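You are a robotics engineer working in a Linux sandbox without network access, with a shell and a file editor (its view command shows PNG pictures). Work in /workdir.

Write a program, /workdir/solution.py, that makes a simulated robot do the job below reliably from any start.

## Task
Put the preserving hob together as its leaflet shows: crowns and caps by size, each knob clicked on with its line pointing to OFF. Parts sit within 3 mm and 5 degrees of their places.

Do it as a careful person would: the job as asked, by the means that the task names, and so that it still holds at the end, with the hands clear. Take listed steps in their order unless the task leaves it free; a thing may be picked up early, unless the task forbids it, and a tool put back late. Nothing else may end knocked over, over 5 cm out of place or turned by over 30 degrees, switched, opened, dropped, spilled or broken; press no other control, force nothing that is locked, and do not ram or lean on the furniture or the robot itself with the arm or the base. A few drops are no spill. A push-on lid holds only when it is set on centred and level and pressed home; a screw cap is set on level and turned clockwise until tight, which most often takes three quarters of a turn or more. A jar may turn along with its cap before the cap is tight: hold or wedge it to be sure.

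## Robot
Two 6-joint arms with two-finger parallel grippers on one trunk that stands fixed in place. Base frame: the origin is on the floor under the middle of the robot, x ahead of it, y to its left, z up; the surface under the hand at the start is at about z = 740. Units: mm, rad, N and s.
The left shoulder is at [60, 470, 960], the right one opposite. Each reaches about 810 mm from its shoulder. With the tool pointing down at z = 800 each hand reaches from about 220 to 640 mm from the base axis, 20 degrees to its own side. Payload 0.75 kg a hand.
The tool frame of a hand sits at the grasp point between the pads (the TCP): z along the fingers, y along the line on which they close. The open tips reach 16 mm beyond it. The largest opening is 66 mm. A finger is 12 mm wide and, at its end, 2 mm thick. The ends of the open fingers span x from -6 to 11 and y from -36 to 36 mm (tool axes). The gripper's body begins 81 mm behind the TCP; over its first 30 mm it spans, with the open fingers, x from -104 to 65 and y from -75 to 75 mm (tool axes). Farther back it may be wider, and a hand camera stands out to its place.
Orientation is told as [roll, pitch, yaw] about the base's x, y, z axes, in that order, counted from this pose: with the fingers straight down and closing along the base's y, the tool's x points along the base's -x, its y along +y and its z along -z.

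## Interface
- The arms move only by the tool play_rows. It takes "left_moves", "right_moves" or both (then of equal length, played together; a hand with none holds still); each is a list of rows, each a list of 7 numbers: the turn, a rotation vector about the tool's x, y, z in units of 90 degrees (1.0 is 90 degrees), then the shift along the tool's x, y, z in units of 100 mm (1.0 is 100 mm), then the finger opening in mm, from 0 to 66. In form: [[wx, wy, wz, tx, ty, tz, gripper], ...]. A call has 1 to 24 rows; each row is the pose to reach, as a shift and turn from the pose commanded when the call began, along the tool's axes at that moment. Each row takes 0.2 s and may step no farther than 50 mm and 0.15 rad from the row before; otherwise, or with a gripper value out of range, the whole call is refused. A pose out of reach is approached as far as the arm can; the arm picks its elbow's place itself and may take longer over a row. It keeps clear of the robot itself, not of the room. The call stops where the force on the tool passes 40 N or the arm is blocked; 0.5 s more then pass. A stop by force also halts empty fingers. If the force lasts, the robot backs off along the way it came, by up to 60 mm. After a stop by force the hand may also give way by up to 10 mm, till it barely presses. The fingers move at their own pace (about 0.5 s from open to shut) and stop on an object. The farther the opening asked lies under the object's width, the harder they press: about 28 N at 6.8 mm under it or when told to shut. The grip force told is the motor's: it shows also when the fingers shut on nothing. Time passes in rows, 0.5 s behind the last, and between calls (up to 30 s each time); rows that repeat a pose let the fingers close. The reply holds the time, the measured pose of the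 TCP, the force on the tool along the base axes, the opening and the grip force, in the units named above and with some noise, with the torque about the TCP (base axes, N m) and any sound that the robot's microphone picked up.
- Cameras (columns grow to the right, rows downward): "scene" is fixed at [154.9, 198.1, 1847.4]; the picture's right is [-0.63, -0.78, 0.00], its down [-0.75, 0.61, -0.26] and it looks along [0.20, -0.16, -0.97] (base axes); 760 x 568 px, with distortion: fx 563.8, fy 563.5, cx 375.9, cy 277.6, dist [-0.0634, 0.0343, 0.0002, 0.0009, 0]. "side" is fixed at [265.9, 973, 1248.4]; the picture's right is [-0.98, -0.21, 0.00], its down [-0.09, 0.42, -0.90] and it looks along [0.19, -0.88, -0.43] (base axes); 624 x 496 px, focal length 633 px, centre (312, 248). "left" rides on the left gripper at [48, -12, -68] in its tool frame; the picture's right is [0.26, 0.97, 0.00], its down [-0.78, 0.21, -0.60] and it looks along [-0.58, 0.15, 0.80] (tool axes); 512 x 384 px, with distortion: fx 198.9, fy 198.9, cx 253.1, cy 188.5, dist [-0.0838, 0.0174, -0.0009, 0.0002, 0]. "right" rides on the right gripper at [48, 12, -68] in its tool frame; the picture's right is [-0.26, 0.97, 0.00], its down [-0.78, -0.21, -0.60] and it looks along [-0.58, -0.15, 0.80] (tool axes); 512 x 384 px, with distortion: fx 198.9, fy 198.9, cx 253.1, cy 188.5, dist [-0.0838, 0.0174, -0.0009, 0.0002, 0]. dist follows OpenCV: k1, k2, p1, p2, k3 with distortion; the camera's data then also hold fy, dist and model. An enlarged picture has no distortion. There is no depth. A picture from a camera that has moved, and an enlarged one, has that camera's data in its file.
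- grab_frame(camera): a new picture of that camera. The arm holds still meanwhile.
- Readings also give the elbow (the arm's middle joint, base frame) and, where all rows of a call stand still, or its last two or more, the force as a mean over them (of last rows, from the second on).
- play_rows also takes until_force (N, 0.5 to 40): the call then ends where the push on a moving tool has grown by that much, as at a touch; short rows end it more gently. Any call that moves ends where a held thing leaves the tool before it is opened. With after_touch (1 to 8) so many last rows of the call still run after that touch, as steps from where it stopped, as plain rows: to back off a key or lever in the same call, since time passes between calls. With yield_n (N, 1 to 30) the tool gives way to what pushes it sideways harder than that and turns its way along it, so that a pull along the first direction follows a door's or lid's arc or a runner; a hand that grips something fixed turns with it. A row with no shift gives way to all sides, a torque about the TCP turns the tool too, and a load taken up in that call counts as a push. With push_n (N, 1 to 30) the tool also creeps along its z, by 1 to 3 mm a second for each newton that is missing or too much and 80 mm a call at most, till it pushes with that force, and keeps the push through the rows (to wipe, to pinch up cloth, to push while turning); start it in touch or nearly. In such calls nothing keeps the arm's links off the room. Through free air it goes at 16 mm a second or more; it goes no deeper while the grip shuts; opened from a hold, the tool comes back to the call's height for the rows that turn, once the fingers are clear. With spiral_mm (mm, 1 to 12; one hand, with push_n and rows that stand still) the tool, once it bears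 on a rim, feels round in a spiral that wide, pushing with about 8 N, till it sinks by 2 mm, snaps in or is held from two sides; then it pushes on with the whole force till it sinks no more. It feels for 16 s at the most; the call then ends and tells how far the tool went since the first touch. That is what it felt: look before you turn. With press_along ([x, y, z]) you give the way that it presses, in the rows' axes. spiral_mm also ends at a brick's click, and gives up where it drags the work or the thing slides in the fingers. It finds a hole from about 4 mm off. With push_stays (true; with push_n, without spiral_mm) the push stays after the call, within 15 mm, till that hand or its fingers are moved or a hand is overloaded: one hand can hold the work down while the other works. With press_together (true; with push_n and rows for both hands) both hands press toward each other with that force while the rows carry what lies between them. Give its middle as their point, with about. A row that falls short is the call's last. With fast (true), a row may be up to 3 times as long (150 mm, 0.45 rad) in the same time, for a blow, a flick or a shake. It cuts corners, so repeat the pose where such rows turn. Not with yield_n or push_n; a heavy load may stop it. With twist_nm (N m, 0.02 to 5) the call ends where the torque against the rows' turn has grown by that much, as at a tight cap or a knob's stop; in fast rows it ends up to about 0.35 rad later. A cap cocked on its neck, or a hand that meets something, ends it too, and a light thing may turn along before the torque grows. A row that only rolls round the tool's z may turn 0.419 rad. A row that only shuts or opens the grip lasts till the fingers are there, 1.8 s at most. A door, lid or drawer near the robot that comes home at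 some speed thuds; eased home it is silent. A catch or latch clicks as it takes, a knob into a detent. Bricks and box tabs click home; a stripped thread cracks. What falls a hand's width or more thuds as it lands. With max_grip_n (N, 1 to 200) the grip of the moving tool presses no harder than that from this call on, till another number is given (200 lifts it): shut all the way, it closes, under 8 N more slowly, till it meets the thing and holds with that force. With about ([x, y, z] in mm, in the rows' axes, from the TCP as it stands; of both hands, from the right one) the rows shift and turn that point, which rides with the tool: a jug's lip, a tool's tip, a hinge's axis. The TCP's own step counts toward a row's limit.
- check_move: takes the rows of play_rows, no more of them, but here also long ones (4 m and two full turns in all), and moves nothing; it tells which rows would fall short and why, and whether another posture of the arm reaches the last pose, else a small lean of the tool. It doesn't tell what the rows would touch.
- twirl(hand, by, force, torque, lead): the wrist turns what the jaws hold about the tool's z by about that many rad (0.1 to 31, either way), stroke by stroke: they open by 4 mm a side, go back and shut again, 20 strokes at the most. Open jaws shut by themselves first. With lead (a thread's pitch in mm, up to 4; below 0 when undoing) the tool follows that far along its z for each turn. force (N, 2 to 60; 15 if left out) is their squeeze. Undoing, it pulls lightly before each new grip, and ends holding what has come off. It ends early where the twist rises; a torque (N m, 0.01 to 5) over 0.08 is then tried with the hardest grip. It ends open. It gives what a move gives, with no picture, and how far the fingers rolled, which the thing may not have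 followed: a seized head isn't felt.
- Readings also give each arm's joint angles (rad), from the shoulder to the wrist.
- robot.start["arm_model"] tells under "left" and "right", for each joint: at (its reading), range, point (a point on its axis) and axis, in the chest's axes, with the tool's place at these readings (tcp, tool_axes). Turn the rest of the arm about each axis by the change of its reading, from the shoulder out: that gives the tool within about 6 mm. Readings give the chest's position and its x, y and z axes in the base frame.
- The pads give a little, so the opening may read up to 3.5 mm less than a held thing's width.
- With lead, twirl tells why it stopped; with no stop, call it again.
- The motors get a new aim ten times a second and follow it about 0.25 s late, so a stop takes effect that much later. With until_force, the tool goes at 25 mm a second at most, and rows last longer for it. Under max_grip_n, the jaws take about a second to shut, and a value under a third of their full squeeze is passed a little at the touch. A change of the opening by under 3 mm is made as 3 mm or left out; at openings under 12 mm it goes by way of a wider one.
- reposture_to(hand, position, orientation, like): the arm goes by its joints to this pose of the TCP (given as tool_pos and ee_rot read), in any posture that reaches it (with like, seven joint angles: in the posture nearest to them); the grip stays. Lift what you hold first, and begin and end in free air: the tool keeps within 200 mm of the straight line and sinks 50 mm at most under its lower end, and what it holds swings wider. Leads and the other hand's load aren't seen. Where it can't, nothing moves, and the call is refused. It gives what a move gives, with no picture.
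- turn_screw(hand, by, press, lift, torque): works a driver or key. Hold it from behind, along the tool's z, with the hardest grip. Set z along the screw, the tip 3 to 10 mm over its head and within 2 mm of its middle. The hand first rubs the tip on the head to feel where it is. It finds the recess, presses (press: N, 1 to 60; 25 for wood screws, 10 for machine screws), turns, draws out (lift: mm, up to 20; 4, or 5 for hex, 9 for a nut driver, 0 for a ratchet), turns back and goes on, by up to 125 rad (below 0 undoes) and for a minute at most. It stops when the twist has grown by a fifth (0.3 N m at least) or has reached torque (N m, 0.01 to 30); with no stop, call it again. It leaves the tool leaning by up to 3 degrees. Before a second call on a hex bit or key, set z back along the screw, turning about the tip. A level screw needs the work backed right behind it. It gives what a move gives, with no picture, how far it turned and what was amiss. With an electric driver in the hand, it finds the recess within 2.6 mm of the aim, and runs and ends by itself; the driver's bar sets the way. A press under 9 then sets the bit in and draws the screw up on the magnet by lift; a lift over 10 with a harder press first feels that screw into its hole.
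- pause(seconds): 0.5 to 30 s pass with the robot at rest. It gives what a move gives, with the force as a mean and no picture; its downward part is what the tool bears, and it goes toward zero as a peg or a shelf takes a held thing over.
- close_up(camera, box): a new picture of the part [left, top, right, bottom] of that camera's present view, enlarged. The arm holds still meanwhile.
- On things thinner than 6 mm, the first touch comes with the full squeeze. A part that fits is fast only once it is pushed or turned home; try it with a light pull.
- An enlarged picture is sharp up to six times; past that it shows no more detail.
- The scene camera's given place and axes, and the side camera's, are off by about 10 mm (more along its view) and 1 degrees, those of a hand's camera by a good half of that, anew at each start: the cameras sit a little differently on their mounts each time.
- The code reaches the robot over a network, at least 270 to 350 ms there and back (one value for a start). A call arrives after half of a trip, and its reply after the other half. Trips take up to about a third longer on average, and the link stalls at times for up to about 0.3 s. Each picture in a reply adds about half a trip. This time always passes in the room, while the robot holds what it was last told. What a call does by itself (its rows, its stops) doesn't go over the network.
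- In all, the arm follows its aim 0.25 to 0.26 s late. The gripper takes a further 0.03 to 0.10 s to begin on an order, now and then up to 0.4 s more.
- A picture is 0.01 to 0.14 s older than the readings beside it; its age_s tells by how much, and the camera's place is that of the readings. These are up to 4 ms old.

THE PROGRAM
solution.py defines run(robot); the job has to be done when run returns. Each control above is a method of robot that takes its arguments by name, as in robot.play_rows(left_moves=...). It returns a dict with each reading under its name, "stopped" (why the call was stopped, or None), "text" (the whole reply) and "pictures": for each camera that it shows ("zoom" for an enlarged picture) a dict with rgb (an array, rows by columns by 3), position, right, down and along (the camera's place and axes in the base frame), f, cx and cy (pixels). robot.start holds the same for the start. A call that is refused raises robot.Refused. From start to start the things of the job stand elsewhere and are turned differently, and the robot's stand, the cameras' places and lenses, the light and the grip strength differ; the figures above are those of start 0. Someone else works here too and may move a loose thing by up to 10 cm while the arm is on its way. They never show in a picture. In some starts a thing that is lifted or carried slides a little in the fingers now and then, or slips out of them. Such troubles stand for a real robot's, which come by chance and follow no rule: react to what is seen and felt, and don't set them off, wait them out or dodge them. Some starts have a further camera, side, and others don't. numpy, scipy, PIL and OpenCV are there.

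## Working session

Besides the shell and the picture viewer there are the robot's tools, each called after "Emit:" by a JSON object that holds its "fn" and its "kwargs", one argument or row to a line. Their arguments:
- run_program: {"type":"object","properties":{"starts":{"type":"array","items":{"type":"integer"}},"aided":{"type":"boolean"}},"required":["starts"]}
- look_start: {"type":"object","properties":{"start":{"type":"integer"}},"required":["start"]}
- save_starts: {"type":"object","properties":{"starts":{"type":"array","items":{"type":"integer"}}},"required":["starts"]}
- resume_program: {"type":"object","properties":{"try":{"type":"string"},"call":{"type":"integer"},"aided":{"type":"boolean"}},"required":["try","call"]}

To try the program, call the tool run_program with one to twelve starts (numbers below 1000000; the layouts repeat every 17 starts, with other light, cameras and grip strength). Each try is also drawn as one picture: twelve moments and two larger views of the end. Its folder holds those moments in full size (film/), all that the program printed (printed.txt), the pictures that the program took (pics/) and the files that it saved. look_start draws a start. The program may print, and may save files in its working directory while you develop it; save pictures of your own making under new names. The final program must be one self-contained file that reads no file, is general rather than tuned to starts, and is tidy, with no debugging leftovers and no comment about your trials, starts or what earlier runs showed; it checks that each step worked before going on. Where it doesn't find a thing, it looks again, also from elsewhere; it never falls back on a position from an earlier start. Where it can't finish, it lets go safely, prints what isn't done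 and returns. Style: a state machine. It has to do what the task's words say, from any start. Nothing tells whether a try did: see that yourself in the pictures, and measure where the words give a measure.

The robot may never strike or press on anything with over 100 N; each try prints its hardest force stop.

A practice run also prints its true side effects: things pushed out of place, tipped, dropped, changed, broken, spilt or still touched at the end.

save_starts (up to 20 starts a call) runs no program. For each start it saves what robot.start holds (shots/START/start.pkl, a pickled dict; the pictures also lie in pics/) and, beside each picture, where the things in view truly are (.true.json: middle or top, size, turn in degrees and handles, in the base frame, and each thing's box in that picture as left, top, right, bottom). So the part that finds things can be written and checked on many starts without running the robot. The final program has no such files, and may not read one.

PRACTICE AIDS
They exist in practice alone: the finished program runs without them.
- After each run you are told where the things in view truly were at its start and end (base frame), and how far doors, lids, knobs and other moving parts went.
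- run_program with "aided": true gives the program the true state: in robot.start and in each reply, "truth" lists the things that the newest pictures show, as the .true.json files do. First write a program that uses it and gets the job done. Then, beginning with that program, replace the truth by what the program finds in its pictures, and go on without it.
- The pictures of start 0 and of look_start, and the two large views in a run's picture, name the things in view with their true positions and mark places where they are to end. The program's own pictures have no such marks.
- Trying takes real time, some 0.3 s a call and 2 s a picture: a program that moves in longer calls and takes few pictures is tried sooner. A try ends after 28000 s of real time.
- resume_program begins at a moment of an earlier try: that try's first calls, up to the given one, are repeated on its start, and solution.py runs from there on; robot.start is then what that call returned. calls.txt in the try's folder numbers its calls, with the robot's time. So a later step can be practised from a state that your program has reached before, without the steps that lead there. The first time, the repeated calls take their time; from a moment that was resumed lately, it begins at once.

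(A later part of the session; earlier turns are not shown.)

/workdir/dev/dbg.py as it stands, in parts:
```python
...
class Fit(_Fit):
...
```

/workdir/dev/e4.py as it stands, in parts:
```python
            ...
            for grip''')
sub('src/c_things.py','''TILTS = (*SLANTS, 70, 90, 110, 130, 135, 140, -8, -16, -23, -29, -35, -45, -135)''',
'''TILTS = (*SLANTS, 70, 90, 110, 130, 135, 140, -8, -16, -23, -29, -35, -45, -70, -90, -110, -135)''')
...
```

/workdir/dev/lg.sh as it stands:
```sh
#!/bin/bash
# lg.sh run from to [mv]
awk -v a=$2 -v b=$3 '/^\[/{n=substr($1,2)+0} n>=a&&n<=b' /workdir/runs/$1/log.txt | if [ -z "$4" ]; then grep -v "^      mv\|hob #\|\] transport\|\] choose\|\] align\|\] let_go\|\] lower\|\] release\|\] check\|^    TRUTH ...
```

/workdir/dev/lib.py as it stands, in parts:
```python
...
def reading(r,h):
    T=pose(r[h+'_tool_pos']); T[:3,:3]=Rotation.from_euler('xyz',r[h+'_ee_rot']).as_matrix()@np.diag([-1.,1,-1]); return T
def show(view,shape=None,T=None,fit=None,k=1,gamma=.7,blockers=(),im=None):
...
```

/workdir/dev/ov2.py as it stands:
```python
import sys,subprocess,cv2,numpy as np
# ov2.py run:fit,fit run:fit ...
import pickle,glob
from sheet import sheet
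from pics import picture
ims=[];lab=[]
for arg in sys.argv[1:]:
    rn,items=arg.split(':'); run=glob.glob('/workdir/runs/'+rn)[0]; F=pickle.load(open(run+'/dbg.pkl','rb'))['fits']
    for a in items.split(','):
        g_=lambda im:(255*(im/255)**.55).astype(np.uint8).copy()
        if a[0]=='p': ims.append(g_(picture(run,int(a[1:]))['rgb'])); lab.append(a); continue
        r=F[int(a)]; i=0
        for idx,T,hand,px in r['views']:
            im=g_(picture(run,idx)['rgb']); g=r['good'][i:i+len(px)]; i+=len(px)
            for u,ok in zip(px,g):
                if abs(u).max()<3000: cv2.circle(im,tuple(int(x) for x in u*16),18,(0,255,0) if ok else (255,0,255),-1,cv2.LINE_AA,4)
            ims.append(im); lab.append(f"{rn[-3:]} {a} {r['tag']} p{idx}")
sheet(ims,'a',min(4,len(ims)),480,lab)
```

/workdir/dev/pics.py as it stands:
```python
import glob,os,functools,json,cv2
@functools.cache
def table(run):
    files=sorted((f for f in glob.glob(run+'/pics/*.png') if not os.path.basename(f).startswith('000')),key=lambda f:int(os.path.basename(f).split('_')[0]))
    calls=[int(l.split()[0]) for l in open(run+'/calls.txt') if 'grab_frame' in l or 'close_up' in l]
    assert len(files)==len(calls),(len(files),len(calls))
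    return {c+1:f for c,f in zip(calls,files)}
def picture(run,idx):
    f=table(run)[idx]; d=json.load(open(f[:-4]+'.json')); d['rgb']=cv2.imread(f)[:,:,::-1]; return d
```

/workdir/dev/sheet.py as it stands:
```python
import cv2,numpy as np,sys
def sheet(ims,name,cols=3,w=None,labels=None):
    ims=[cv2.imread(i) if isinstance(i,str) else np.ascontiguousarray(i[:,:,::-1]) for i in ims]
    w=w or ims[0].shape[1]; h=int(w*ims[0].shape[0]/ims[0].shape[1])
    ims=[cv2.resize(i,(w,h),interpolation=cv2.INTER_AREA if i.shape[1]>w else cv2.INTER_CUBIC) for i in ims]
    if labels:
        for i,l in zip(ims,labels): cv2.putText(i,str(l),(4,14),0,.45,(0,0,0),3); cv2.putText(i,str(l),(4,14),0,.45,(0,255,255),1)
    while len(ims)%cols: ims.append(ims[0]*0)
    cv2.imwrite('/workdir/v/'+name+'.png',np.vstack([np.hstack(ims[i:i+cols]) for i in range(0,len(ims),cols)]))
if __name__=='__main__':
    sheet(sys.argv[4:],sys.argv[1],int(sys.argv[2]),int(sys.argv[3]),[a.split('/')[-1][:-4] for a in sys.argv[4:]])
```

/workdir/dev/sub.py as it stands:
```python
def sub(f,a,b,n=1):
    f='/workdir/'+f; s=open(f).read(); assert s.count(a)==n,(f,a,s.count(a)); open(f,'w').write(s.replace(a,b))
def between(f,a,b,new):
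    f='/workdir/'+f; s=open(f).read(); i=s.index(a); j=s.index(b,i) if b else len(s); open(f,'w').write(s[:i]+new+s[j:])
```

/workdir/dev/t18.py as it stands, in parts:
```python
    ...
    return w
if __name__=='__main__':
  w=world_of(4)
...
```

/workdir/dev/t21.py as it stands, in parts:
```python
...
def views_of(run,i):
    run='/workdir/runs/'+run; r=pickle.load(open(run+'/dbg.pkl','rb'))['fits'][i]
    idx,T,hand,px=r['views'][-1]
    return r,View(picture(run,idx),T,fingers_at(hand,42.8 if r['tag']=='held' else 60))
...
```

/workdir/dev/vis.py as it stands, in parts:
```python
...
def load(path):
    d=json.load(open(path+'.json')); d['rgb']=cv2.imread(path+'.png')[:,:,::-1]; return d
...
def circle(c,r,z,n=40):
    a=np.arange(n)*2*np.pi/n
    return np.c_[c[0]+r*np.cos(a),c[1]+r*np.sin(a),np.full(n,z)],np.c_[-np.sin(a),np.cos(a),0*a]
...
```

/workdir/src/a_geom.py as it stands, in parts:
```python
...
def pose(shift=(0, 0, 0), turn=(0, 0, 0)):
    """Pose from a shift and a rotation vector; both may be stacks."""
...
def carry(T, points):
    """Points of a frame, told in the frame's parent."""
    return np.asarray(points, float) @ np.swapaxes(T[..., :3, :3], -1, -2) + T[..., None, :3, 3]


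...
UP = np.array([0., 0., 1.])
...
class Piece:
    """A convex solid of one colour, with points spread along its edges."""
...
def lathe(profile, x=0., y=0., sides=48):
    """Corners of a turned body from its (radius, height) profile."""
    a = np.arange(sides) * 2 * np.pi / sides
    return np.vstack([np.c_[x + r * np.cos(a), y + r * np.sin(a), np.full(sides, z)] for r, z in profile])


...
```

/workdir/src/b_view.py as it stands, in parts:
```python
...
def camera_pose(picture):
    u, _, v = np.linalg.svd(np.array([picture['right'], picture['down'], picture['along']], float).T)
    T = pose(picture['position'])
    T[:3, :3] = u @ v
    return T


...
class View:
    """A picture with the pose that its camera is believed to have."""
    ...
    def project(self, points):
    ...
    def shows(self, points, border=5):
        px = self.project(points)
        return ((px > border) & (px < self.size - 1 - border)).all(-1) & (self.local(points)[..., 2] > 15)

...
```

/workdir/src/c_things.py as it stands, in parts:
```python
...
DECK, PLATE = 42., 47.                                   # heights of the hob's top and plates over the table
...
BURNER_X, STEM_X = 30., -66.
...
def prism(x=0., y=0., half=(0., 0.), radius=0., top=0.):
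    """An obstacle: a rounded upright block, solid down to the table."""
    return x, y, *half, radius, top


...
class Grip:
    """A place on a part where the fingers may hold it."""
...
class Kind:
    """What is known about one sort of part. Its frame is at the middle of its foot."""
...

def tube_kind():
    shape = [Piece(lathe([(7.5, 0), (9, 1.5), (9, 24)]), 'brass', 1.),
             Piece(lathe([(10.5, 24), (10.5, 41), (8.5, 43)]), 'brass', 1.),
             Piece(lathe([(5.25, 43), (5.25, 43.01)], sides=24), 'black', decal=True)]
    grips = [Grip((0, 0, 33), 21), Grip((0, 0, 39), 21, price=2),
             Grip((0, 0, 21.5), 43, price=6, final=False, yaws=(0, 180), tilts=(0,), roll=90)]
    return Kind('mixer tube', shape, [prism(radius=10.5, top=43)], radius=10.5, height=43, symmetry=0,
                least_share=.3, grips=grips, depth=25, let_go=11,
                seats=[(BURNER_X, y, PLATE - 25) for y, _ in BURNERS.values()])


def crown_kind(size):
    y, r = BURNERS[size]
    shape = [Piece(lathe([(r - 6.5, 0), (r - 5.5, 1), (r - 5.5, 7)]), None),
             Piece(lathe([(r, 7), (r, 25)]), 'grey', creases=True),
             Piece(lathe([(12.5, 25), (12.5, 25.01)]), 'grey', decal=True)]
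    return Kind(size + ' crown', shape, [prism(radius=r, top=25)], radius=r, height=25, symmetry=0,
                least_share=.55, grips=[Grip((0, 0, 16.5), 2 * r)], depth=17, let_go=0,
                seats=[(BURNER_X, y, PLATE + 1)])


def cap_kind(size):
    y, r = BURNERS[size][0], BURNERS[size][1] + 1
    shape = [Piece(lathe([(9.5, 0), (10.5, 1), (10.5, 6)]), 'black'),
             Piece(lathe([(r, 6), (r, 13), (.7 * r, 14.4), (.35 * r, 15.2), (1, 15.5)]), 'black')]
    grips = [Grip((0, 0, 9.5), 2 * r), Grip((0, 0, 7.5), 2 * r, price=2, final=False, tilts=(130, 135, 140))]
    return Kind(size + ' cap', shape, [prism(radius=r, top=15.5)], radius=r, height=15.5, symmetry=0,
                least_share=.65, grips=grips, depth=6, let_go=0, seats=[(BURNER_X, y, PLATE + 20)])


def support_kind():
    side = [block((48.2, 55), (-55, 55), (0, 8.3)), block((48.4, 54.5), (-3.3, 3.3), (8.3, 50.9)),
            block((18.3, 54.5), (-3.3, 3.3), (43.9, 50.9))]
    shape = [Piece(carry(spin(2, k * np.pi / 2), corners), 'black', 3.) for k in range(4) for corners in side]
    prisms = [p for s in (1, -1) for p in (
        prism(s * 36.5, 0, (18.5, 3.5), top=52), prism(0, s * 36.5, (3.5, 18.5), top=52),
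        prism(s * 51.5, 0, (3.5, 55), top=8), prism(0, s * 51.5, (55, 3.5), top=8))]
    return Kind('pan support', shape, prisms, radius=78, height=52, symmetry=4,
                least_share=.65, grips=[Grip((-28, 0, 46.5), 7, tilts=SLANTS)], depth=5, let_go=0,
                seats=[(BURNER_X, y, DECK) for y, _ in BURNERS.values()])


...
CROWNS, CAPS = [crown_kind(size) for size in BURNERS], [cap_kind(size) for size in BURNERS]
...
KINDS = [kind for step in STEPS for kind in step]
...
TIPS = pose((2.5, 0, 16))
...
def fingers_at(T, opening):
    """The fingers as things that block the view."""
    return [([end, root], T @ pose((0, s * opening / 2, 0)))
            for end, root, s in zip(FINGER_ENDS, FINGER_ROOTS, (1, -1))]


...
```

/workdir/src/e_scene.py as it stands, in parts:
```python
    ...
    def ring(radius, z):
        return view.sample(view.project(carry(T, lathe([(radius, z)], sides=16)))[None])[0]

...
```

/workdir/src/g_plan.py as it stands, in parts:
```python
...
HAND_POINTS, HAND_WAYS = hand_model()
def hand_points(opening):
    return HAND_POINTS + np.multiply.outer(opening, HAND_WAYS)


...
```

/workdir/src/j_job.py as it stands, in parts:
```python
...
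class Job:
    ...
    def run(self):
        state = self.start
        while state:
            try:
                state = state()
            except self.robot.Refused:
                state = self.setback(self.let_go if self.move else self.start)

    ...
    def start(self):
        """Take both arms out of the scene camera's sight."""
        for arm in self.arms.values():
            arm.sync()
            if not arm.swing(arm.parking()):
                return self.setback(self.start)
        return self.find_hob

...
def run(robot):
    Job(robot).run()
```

View /workdir/v/a.png

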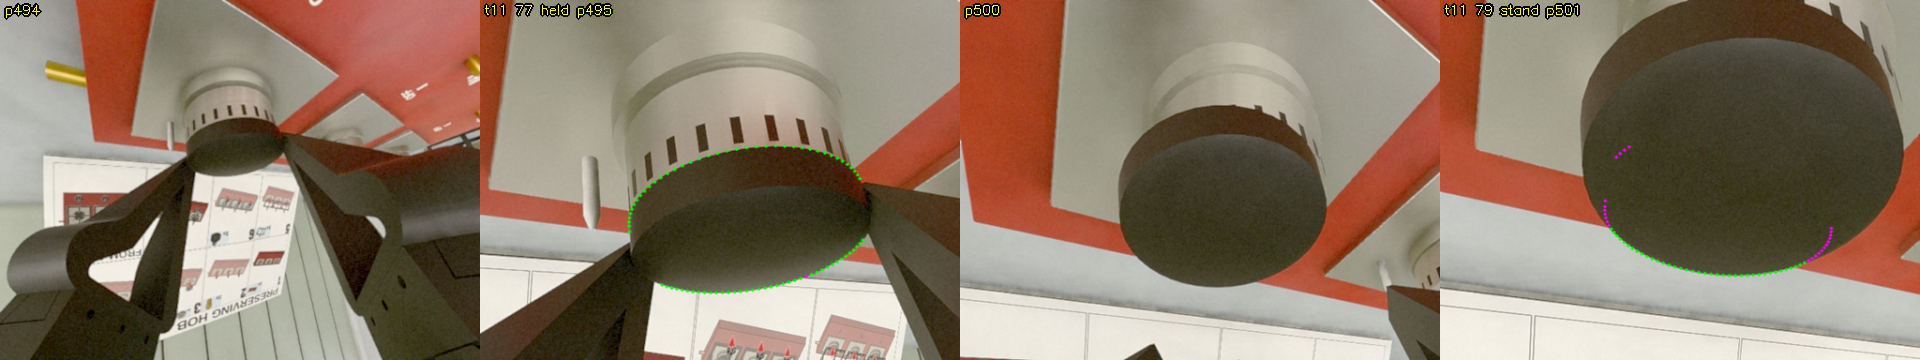

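```bash
cd /workdir/dev; cat > e6.py <<'E'
from sub import *
sub('src/c_things.py',"""             Piece(lathe([(12.5, 25), (12.5, 25.01)]), 'grey', decal=True)]
""","""             ring(12.5, 25, 'grey'), ring(12.5, -.01, 'grey'), ring(r - 6.5, -.01, 'grey')]
""")
sub('src/c_things.py',"""             Piece(lathe([(5.25, 43), (5.25, 43.01)], sides=24), 'black', decal=True)]""","""             ring(5.25, 43, 'black', 24)]""")
sub('src/c_things.py',"""def tube_kind():""",'''def ring(radius, z, colour, sides=48):
    """A circle that shows on an end face."""
    return Piece(lathe([(radius, z), (radius, z + .01)], sides=sides), colour, decal=True)


def tube_kind():''')
between('src/c_things.py',"    shape = [Piece(lathe([(9.5, 0)","def support_kind","""    dome = [(r * np.cos(a), 14 + 3 * np.sin(a)) for a in np.linspace(0, 1.45, 6)]
    shape = [Piece(lathe([(9.5, 0), (10.5, 1), (10.5, 6)]), 'black'), Piece(lathe([(r, 6)] + dome), 'black'),
             ring(9.5, -.01, 'grey')]
    grips = [Grip((0, 0, 10), 2 * r), Grip((0, 0, 8), 2 * r, price=2, final=False, tilts=(130, 135, 140))]
    return Kind(size + ' cap', shape, [prism(radius=r, top=17)], radius=r, height=17, symmetry=0,
                least_share=.65, grips=grips, depth=6, let_go=0, seats=[(BURNER_X, y, PLATE + 20)])


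""")
E
python3 e6.py; cat > t22.py <<'E'
from lib import *
from pics import picture
from multiprocessing import Pool
K={k.name:k for k in KINDS}
def one(run):
    D=pickle.load(open(run+'/dbg.pkl','rb')); out=[]; seen=0
    for i,r in enumerate(D['fits']):
        if r['tag']!='stand' or r['shape'].split()[-1] not in('cap','crown') or abs(r['T'][2,2])<.95: continue
        kind=K[r['shape']]; idx,T,hand,px=r['views'][-1]
        tr=[t for n,ts in D['truths'] if abs(n-idx)<3 and ts for t in ts if t['name'].replace(' burner','')==kind.name]
        if not tr: continue
        seen+=1
        if seen>45: break
        v=View(picture(run,idx),T,fingers_at(hand,60)); mid=16 if kind in CROWNS else 10
        sp=np.r_[3,3,3,.05,.05,0]
        T0=r['T']
        if (T0[2,2]<0): T0=T0@pose(2*mid*UP,(np.pi,0,0))
        a=Fit([v],kind.shape,T0,sp,(3,2,1,.6)); b=Fit([v],kind.shape,a.T@pose(2*mid*UP,(np.pi,0,0)),sp,(1,.6))
        out.append((run[-8:],i,kind.name,tr[0]['tilt'],a.count,len(a.good),b.count,len(b.good),a.T[2,3]))
    return out
if __name__=='__main__':
    rows=sum(Pool(4).map(one,sorted(glob.glob('/workdir/runs/01[34]_start*'))),[])
    pickle.dump(rows,open('/tmp/flip.pkl','wb'))
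    for name in('cap','crown'):
        for invd in(False,True):
            R=[r for r in rows if r[2].endswith(name) and (r[3]>90)==invd]
            g=np.array([(r[6]-r[4])/max(r[7]-r[5],1) for r in R]); d=np.array([(2*r[6]-r[7])-(2*r[4]-r[5]) for r in R])
            print(name,invd,len(R),'gain',np.percentile(g,[0,5,50,95,100]),'score',np.percentile(d,[0,5,50,95,100]),'share',np.percentile([r[4]/r[5] for r in R],[0,5,50]))
            if invd: print(R[:8])
E
nproc; python3 t22.py
```

```text
2
cap False 190 gain [-0.09 -0.02  0.06  0.27  0.4 ] score [-54. -48. -42. -22. -10.] share [0.   0.79 0.98]
cap True 10 gain [0.25 0.28 0.57 0.65 0.65] score [-24.  -20.4   7.   14.   14. ] share [0.33 0.34 0.91]
[('4_start3', 95, 'small cap', 180, 56, 56, 83, 104, np.float64(736.5482531956574)), ('4_start3', 96, 'small cap', 180, 56, 56, 83, 104, np.float64(736.3440804817586)), ('4_start3', 100, 'small cap', 180, 56, 56, 84, 104, np.float64(735.8677006662293)), ('4_start3', 101, 'small cap', 180, 56, 58, 84, 104, np.float64(736.2226271018463)), ('4_start3', 107, 'small cap', 180, 53, 58, 80, 104, np.float64(808.5969556615981)), ('4_start3', 109, 'small cap', 180, 51, 56, 82, 104, np.float64(808.3703524155342)), ('4_start3', 110, 'small cap', 180, 49, 58, 79, 104, np.float64(808.2848775364196)), ('4_start3', 118, 'small cap', 180, 21, 56, 33, 104, np.float64(793.7313432497206))]
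crown False 177 gain [-4.93 -3.2  -0.9  -0.56 -0.46] score [-166.  -149.2 -122.  -100.   -92. ] share [0.66 0.7  0.9 ]
crown True 51 gain [-0.66 -0.52  0.25  1.69  2.45] score [-102.   -94.   -24.    96.5  114. ] share [0.22 0.22 0.38]
[('4_start1', 38, 'medium crown', 180, 137, 196, 194, 244, np.float64(734.0306407280253)), ('4_start1', 39, 'medium crown', 180, 137, 196, 196, 244, np.float64(733.6642583287249)), ('4_start1', 45, 'medium crown', 180, 111, 194, 179, 244, np.float64(788.7914246701258)), ('_start11', 42, 'small crown', 180, 84, 134, 148, 176, np.float64(733.7499978237613)), ('_start11', 43, 'small crown', 180, 74, 135, 149, 171, np.float64(733.4267645858612)), ('_start11', 44, 'small crown', 180, 81, 139, 152, 168, np.float64(733.4826246223847)), ('4_start4', 136, 'small crown', 180, 76, 134, 143, 173, np.float64(734.2005770643603)), ('4_start4', 137, 'small crown', 180, 96, 119, 163, 168, np.float64(734.1549530823892))]
```

```bash
cd /workdir/dev; ./lg.sh 014_start4 110 165 mv | head -48; ./lg.sh 014_start6 330 400 | head -40
```

```text
[110 158s 118r] mishap 
 SETBACK 1 in mishap -> let_go
[110 158s 118r] let_go 
 mv 112 d [0. 0. 35.] miss [-0.2 -0.1 0.3 -0.1 0.1 -0.3] F [-0.6 0.2 -5. ] w 37.1 
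[112 162s 119r] survey 
 mv 113 d [0. -0. 112.1] miss [-0.8 -0.4 -0.8 0.2 0.1 0.1] F [0. 0.4 -5. ] w 37.1 
 mv 114 d [-229.1 29.1 0.8] miss [0.9 1.3 1.3 0.3 0.1 0.1] F [1.5 6.1 2.2] w 37.1 
 fallen? mixer tube [1194. 840.5] 66 share 0.91 n 131 at [265.7 -211.9 750.4] lean 90
 loose 14 seated 1
[123 166s 129r] choose 
[123 166s 131r] approach mixer tube right tilt 20 from [265.7 -211.9 750.4] to [317.7 74.5 750.5] seat None cost 13.6
 mv 124 d [201.1 11.2 0. ] miss [-2.2 -1.9 -2.5 -0.6 0.2 -0.3] F [-6.2 -3.8 -2.5] w 37.1 
 mv 125 d [2.2 1.9 -174.9] miss [2.6 2.9 -0.1 0.3 -0.1 0.1] F [1.6 0.6 3. ] w 37.1 
 stand #12 pic128 mixer tube share 0.79 n 110 x [3.8 1.3 0.3 1. -5.5 0. ] lean 84.3
 mv 128 d [-3.4 -3. -27.7] miss [-0.9 0.3 -0.5 -0.1 -0.4 0.1] F [-0.5 1.4 3.5] w 37.1 
 stand #13 pic131 mixer tube share 0.92 n 127 x [1.1 -0.2 0.5 -0.6 -2.3 -0. ] lean 82.0
[130 183s 136r] grasp 
 mv 131 d [0.4 -0. -12.9] miss [0.3 -0.3 -0.4 0. 0.2 0. ] F [-4.3 -3.6 2.9] w 37.1 
 mv 132 d [-0.3 0.3 -20.1] miss [0.7 0.6 1.3 0.1 0.3 0.2] F [-3.8 -4.2 4. ] w 37.1 
 mv 134 d [-1.3 -1.2 18.9] miss [-0.2 0.5 0.9 0. 0.3 0. ] F [4.6 3.3 -6.3] w 18.7 
 held #14 pic137 mixer tube share 0.89 n 83 x [0.5 0.1 -0.6 0.4 3.7 0.9] w 18.7 lean 85.7
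[136 191s 140r] transport 
 mv 137 d [-0. -0. 31.2] miss [-0.4 -0.6 -0.6 -0.1 -0.2 0. ] F [-0.9 -0.8 -6. ] w 18.7 
 mv 138 d [95.7 291.9 0.6] miss [-1.2 -2.7 0.4 -0.4 0.5 0.2] F [-6.3 -12.2 1.4] w 18.7 
 mv 139 d [1.2 2.7 -10.4] miss [-0.4 -0.3 -0.4 -0. -0. -0.2] F [-6.4 -13.1 1.6] w 18.7 
[139 198s 144r] align 
 held #15 pic142 mixer tube share 0.84 n 78 x [0.2 -0. 0. -0.2 -0.2 -0.3] w 18.7 lean 89.8
 hob #16 pic142 hob share 0.83 n 134 x [0.6 1.9 0.3 -0.1 0.3 -0.2] [-0.3 0.1 0.1 -0.1 0. 0.1]
 OFF [-40.7 -1.9 0.1 0.1 -0.5 0. ] TRUTH off [11.8 17.6 27.5] tilt 91 yaw 148.0
[141 198s 145r] lower 
 mv 142 d [-1.3 0.9 -32. ] miss [0.1 0.9 0.1 0.2 -0.1 -0.1] F [-7.3 -11.6 3.8] w 18.7 h 8.9 off [9.8 19.6 -4.5] tilt 91 yaw 148.0
 mv 143 d [-0.1 -0.9 -5.6] miss [1.1 1.5 1.3 0.3 -0.5 0.2] F [-3.8 -8. 3.2] w 18.7 h 4.5 off [10.8 19.6 -9.5] tilt 91 yaw 149.0
 mv 144 d [-1.1 -1.5 -1.3] miss [-0.7 -0.1 -0.4 -0.2 -0. 0.1] F [-6.4 -13.9 2. ] w 18.7 h 3.2 off [8.8 18.6 -11.5] tilt 91 yaw 147.0
 mv 145 d [0.7 0.1 -6.1] miss [0.1 1.9 2.7 0.1 -0.3 0.1] F [-2.4 -5.9 3. ] w 18.7 h -0.5 off [9.8 20.6 -14.5] tilt 91 yaw 148.0
[145 206s 148r] release 
 mv 147 d [0. 0. 30.9] miss [0.3 0.1 0.3 -0.2 -0.1 -0.2] F [0.5 0.3 -5.8] w 29.6 
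[147 210s 150r] survey 
 mv 148 d [-0. -0. 205.5] miss [-2.4 1.3 -13.7 -0.6 0.8 0.2] F [-2.5 -3.9 -4.5] w 29.6 
 mv 149 d [-293. -306.8 13.7] miss [1.3 5.5 9.9 1.3 -0.2 -0.1] F [-0.1 7.3 0.7] w 29.6 
 loose 14 seated 1
[158 216s 159r] choose 
[158 216s 159r] approach mixer tube left tilt 40 from [317.7 74.5 750.5] to [526.4 17.1 762. ] seat 1 cost 7.9
 mv 159 d [292.6 -99.5 0. ] miss [-0.6 -0.7 -1.9 0.4 -0.2 -0.3] F [-7.1 5.6 -1.2] w 37.1 
 mv 160 d [0.6 0.7 -177.3] miss [0.9 -0.4 1. -0.2 -0.1 0.1] F [1.8 -0.3 2.9] w 37.1 
 stand #17 pic163 mixer tube share 0.72 n 120 x [5.6 3.3 -0.9 -0.4 -1.9 0. ] lean 88.1
 mv 163 d [-4.3 1.4 -33.2] miss [-0.5 -0.7 0.6 -0. -0.2 0.1] F [1.4 -0.7 3.4] w 37.1 
 stand #18 pic166 mixer tube share 0.76 n 126 x [-1. 0.1 0.2 0.1 -0.6 0. ] lean 87.6
[165 232s 163r] grasp 
[331 488s 315r] mishap 
 SETBACK 4 in mishap -> let_go
[333 492s 317r] survey 
 loose 12 seated 3
[341 499s 328r] approach medium crown right tilt 8 from [501. -330.7 740. ] to [533.1 -174.4 788. ] seat 0 cost 0.9
 stand #49 pic346 medium crown share 0.72 n 139 x [0.4 -2.3 -6.2 -0.1 -0.1 0. ] lean 0.1
 stand #50 pic349 medium crown share 0.73 n 143 x [-0. 0. -0. 0.1 0.1 -0. ] lean 0.0
[348 513s 334r] grasp 
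 held #51 pic358 medium crown share 0.59 n 108 x [0.6 -0.1 0.6 0.2 -0.3 -0. ] w 49.0 lean 0.5
 held #52 pic363 medium crown share 0.62 n 114 x [0.1 0. -0.1 -0.1 0.4 0.3] w 49.0 lean 0.4
 OFF [2. 1.7 34.4 0.3 0. -0.3] TRUTH off [2. 2. 41.] tilt 179 yaw -71.0
 held #54 pic371 medium crown share 0.59 n 88 x [-0.2 -0. -0.2 0.1 -0.5 0.2] w 49.0 lean 0.7
 OFF [0.2 0. 0.8 -0.1 -0.7 -0.1] TRUTH off [0. -0. 7.] tilt 180 yaw -71.0
[372 547s 352r] inspect 
 fallen? medium crown [237.8 117.2] 30 share 0.42 n 76 at [528.1 -164.9 813.7] lean 20
 stand #56 pic376 medium crown share 0.48 n 77 x [0.2 0.1 0.5 -0.1 -0.6 -0. ] lean 0.6
 OFF [0.5 0.1 0.5 -0.1 -0.6 -0. ] TRUTH off [0. -0. 7.] tilt 180 yaw -71.0
 SETBACK 5 in inspect -> survey
[376 548s 355r] survey 
 fallen? medium crown [1402. 495.5] 25 share 0.16 n 28 at [522.1 -353.2 765. ] lean 90
 fallen? medium crown [1197. 447.] 15 share 0.63 n 132 at [533.2 -165.4 813.6] lean 20
 loose 12 seated 3
[384 557s 363r] approach medium crown right tilt 12 from [533.2 -165.4 813.6] to [533.1 -174.4 788. ] seat 0 cost 1.2
 fallen? medium crown [246.7 95.6] 30 share 0.51 n 83 at [540.1 -174. 790.3] lean 20
 stand #58 pic390 medium crown share 0.37 n 53 x [0.3 -0.3 -0.4 -2.1 -1.9 -0. ] lean 22.4
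 SETBACK 6 in approach -> survey
[389 568s 368r] survey 
 fallen? medium crown [1402.5 496. ] 26 share 0.18 n 20 at [516.9 -337. 765. ] lean 90
 fallen? medium crown [1197. 447.] 15 share 0.72 n 112 at [534.6 -176.2 782.1] lean 1
 loose 11 seated 3
[397 576s 376r] search 
```

```bash
cd /workdir/dev; ./lg.sh 014_start4 165 172 mv | head; python3 ov2.py 014_start4:p162,17,p165,18; python3 - <<'E'
import pickle,numpy as np,glob
np.set_printoptions(suppress=True,precision=3,linewidth=200)
D=pickle.load(open('/workdir/runs/014_start4/dbg.pkl','rb'))
for n,t in D['truths']:
    if n in(146,147,160,165,166,167,168): print(n,[(x['name'][:9],x['centre'],x['tilt'],x['yaw']) for x in t if np.hypot(x['centre'][0]-318,x['centre'][1]-74)<140])
for i in (17,18): r=D['fits'][i]; print(r['T'],r['views'][0][2])
print(D['hob'])
E
```

```text
[165 232s 163r] grasp 
 mv 166 d [0.5 0.9 -13.1] miss [0. -0.4 -0.9 0.2 0.5 0. ] F [-4.5 6.1 4.2] w 37.1 
 mv 167 d [-0. 0.4 -18.4] miss [1.2 -1.9 8. -0.5 -0.3 -0.4] F [-9.8 11. 18.3] w 35.9 
 SETBACK 2 in grasp -> let_go
[167 236s 164r] let_go 
 mv 169 d [0. 0. 35.] miss [-0.3 -0.7 -1.9 -0.1 -0.1 -0.2] F [6.8 -5.2 -6.3] w 37.1 
[169 240s 165r] survey 
 mv 170 d [-0. 0. 199.] miss [-2.5 0.4 0.3 -0.1 0.1 0. ] F [0.9 -0.5 -4.6] w 37.1 
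 mv 171 d [-288.7 99.9 -0.3] miss [1.6 -1.6 1.9 0.2 0.1 0.6] F [0.2 -6.5 0.5] w 37.1 
 loose 14 seated 1
146 [('mixer tub', [333.0, 82.0, 749.0], 87, 158.0), ('hob knob', [361.0, 3.0, 753.0], 0, -87.0)]
147 [('mixer tub', [333.0, 82.0, 749.0], 87, 158.0), ('hob knob', [361.0, 3.0, 753.0], 0, -87.0)]
160 [('mixer tub', [333.0, 82.0, 749.0], 87, 158.0), ('hob knob', [361.0, 3.0, 753.0], 0, -87.0)]
165 [('mixer tub', [333.0, 82.0, 749.0], 87, 158.0), ('hob knob', [361.0, 3.0, 753.0], 0, -87.0)]
166 [('mixer tub', [333.0, 82.0, 749.0], 87, 158.0), ('hob knob', [361.0, 3.0, 753.0], 0, -87.0)]
167 [('mixer tub', [333.0, 82.0, 749.0], 87, 158.0), ('hob knob', [361.0, 3.0, 753.0], 0, -87.0)]
168 [('mixer tub', [333.0, 82.0, 749.0], 87, 158.0), ('hob knob', [361.0, 3.0, 753.0], 0, -87.0)]
[[  0.017  -0.86    0.51  314.444]
 [  0.028   0.51    0.86   75.391]
 [ -0.999  -0.      0.033 744.939]
 [  0.      0.      0.      1.   ]] [[ -0.396  -0.857  -0.331 334.562]
 [ -0.655   0.516  -0.552 101.154]
 [  0.643  -0.002  -0.766 809.69 ]
 [  0.      0.      0.      1.   ]]
[[  0.022  -0.859   0.511 314.413]
 [  0.036   0.511   0.859  75.606]
 [ -0.999  -0.      0.042 745.949]
 [  0.      0.      0.      1.   ]] [[ -0.402  -0.86   -0.313 329.696]
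 [ -0.677   0.51   -0.531 101.728]
 [  0.616  -0.001  -0.788 777.245]
 [  0.      0.      0.      1.   ]]
[[  1.      0.019   0.    496.423]
 [ -0.019   1.     -0.     17.668]
 [ -0.      0.      1.    740.   ]
 [  0.      0.      0.      1.   ]]
```

View /workdir/v/a.png

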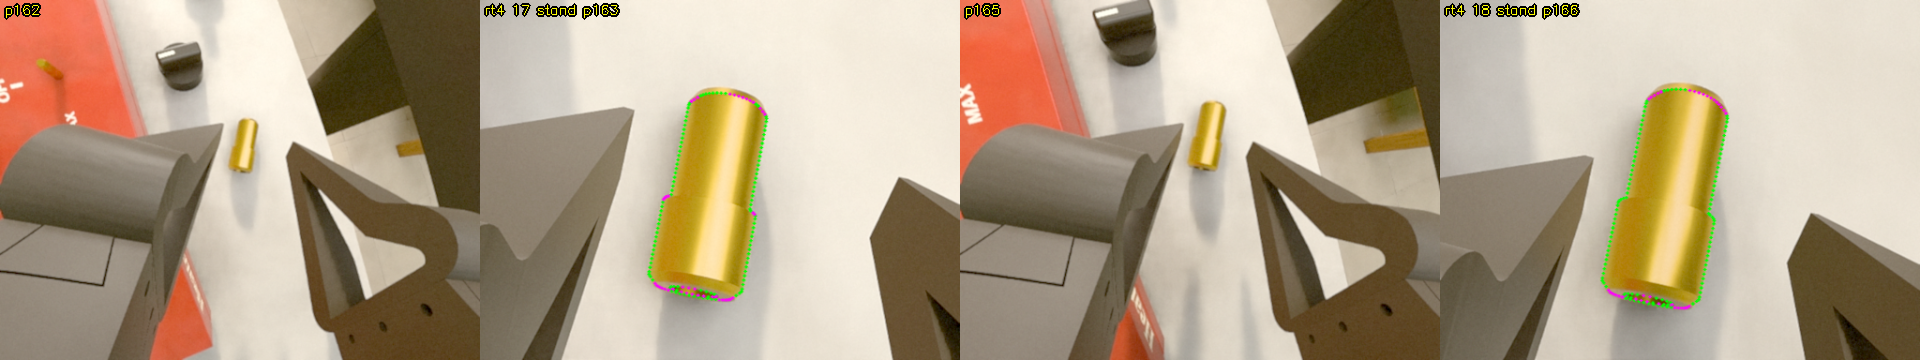

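```bash
cd /workdir/dev; ls ../runs/014_start4/film ../shots | head -50; cat > t23.py <<'E'
from lib import *
ims=[]
for s in sorted(glob.glob('/workdir/shots/*/start.pkl'))[:40]:
    S=pickle.load(open(s,'rb'))
    if 'side' not in S['pictures']: continue
    p=S['pictures']['side']; v=View(p,camera_pose(p))
    for side in('left',):
        H=reading(S,side)@TIPS; pts=carry(H,hand_points(66.)); c=v.project(carry(H,[(-20,0,-90)]))[0]
        if not v.shows(carry(H,[(-20,0,-90)]),60).all(): continue
        k=2.2; im=show(v,k=k,gamma=.5)
        for u in v.project(pts[HAND_WAYS[:,1]==0]): cv2.circle(im,tuple(int(x) for x in u*k),2,(0,255,0),-1)
        x,y=(c*k).astype(int); im=np.pad(im,((300,300),(300,300),(0,0)))[y+60:y+540,x:x+600]; ims.append(im)
sheet(ims[:3],'a',3,600,['']*3)
E
python3 t23.py
```

```text
../runs/014_start4/film:
00_0s.png
01_248s.png
02_825s.png
03_1212s.png
04_1466s.png
05_1830s.png
06_2266s.png
07_2448s.png
08_2639s.png
09_2832s.png
10_3090s.png
11_3183s.png

../shots:
0
1
10
11
12
13
14
15
16
2
3
4
5
6
7
8
9
```

View /workdir/v/a.png

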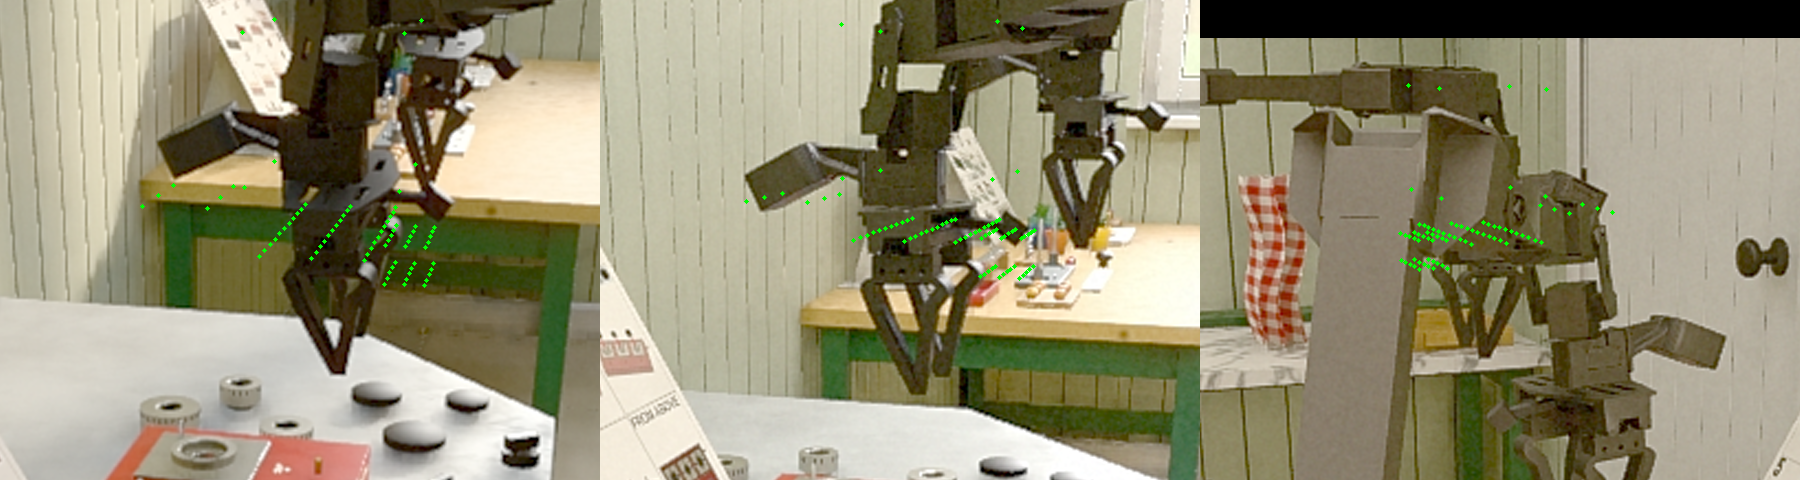

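```bash
cd /workdir/dev; grep -n "SETBACK" ../runs/014_start2/log.txt | head -20 | cut -c1-80; ./lg.sh 014_start2 926 1100 | head -60
```

```text
42:    SETBACK 1 in mishap -> let_go
67:    SETBACK 2 in mishap -> let_go
302:    SETBACK 3 in mishap -> let_go
325:    SETBACK 4 in mishap -> let_go
642:    SETBACK 5 in mishap -> let_go
666:    SETBACK 6 in mishap -> let_go
905:    SETBACK 7 in mishap -> let_go
928:    SETBACK 8 in mishap -> let_go
1094:    SETBACK 9 in back_off -> replan
1166:    SETBACK 14 in choose -> survey
1170:    SETBACK 19 in choose -> survey
1174:    SETBACK 24 in choose -> survey
1178:    SETBACK 29 in choose -> survey
1182:    SETBACK 34 in choose -> survey
1186:    SETBACK 39 in choose -> survey
1190:    SETBACK 44 in choose -> survey
1194:    SETBACK 49 in choose -> survey
1198:    SETBACK 54 in choose -> survey
1202:    SETBACK 59 in choose -> survey
1206:    SETBACK 64 in choose -> survey
[928 1399s 865r] grasp 
 held #160 pic935 knob share 0.94 n 84 x [-0.9 0.1 -0.7 0.4 2.1 0.1] w 11.0 lean 2.6
 HARNESS drop knob 18 -0.47
[938 1415s 872r] mishap 
 SETBACK 8 in mishap -> let_go
[940 1419s 873r] survey 
 fallen? knob [1011.5 595. ] 53 share 0.87 n 62 at [435.8 -80.3 757.6] lean 89
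 loose 2 seated 13
[949 1425s 886r] approach knob right tilt 0 from [357.9 -110.4 740. ] to [382.8 0.1 740. ] seat None cost 3.3
 stand #161 pic954 knob share 0.84 n 93 x [-0.5 -0.4 0.6 -0.1 -0.1 -0.5] lean 0.2
 stand #162 pic957 knob share 0.85 n 94 x [-0. -0.2 0.3 -0. 0.1 0.3] lean 0.1
[956 1444s 891r] grasp 
 held #163 pic963 knob share 0.97 n 85 x [-0.7 0.1 -1.2 0.2 2.2 0.2] w 11.0 lean 2.1
 held #164 pic967 knob share 0.95 n 84 x [0.1 0. -0.1 0.1 -0.3 -0. ] w 11.0 lean 0.4
 OFF [-1.1 -0.9 28.3 0.3 0.4 0.2] TRUTH off [-1. 1. 28.] tilt 2 yaw 180.0
[971 1470s 902r] survey 
 loose 2 seated 13
[980 1476s 910r] approach knob left tilt 0 from [383.6 1.4 740. ] to [497.9 137.1 782.3] seat 0 cost 0.4
 stand #166 pic985 knob share 0.83 n 91 x [0.2 -0. -0.3 0. 0. 0.2] lean 0.0
 stand #167 pic988 knob share 0.89 n 95 x [0.1 0.2 -0.1 -0. -0. -0. ] lean 0.0
[987 1490s 914r] grasp 
 held #168 pic994 knob share 0.88 n 35 x [-0.1 0.5 -0.9 -0.8 -1. 0.8] w 11.0 lean 1.5
 held #169 pic999 knob share 0.78 n 29 x [1.1 -0.2 -1.8 -1.5 -12.6 0.6] w 11.0 lean 12.0
 OFF [0.1 3.4 26.6 2.1 -11.5 -0.5] TRUTH off [-2. 2. 25.7] tilt 2 yaw -90.0
[998 1506s 923r] replan 
 held #171 pic1004 knob share 0.88 n 36 x [0.1 -0.1 -1.2 -0.3 -1.9 0.6] w 11.0 lean 2.0
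 OFF [1.3 -0.7 28.4 -0. -2. -0.6] TRUTH off [1. -1. 22.7] tilt 13 yaw -89.0
[1024 1550s 954r] back_off 
 held #173 pic1028 knob share 0.88 n 36 x [0.1 -0.1 -0.6 0. -0.2 0.4] w 11.0 lean 0.3
 OFF [0.8 0.2 25.6 -0. -0.3 -0.4] TRUTH off [0. 0. 18.7] tilt 15 yaw -88.0
[1049 1590s 985r] back_off 
 held #175 pic1053 knob share 0.89 n 34 x [0.2 -0. -0.7 0. 0.1 0.3] w 11.0 lean 0.7
 OFF [-2.4 1.6 18.4 0.4 0.6 0. ] TRUTH off [-3. 1. 10.7] tilt 16 yaw -88.0
[1066 1618s 1006r] back_off 
 held #177 pic1070 knob share 0.86 n 48 x [0.1 -0. -0.5 0. -0.3 0.8] w 11.0 lean 0.2
 OFF [-2.3 0.9 19.8 0. 0.3 -0.9] TRUTH off [-3. 1. 11.7] tilt 16 yaw -88.0
[1088 1653s 1039r] back_off 
 SETBACK 9 in back_off -> replan
[1089 1655s 1040r] replan 
 held #179 pic1095 knob share 0.88 n 49 x [0. -0. -0.3 0.2 0.1 0.6] w 11.0 lean 0.7
 OFF [-3.7 -0.6 26.3 -0.4 0.6 -0.4] TRUTH off [-2. 3. 17.] tilt 16 yaw -147.0
```

```bash
cd /workdir/dev; python3 ov2.py 014_start2:163,168,169,171,173,177,179,p998
```

```text
(no output)
```

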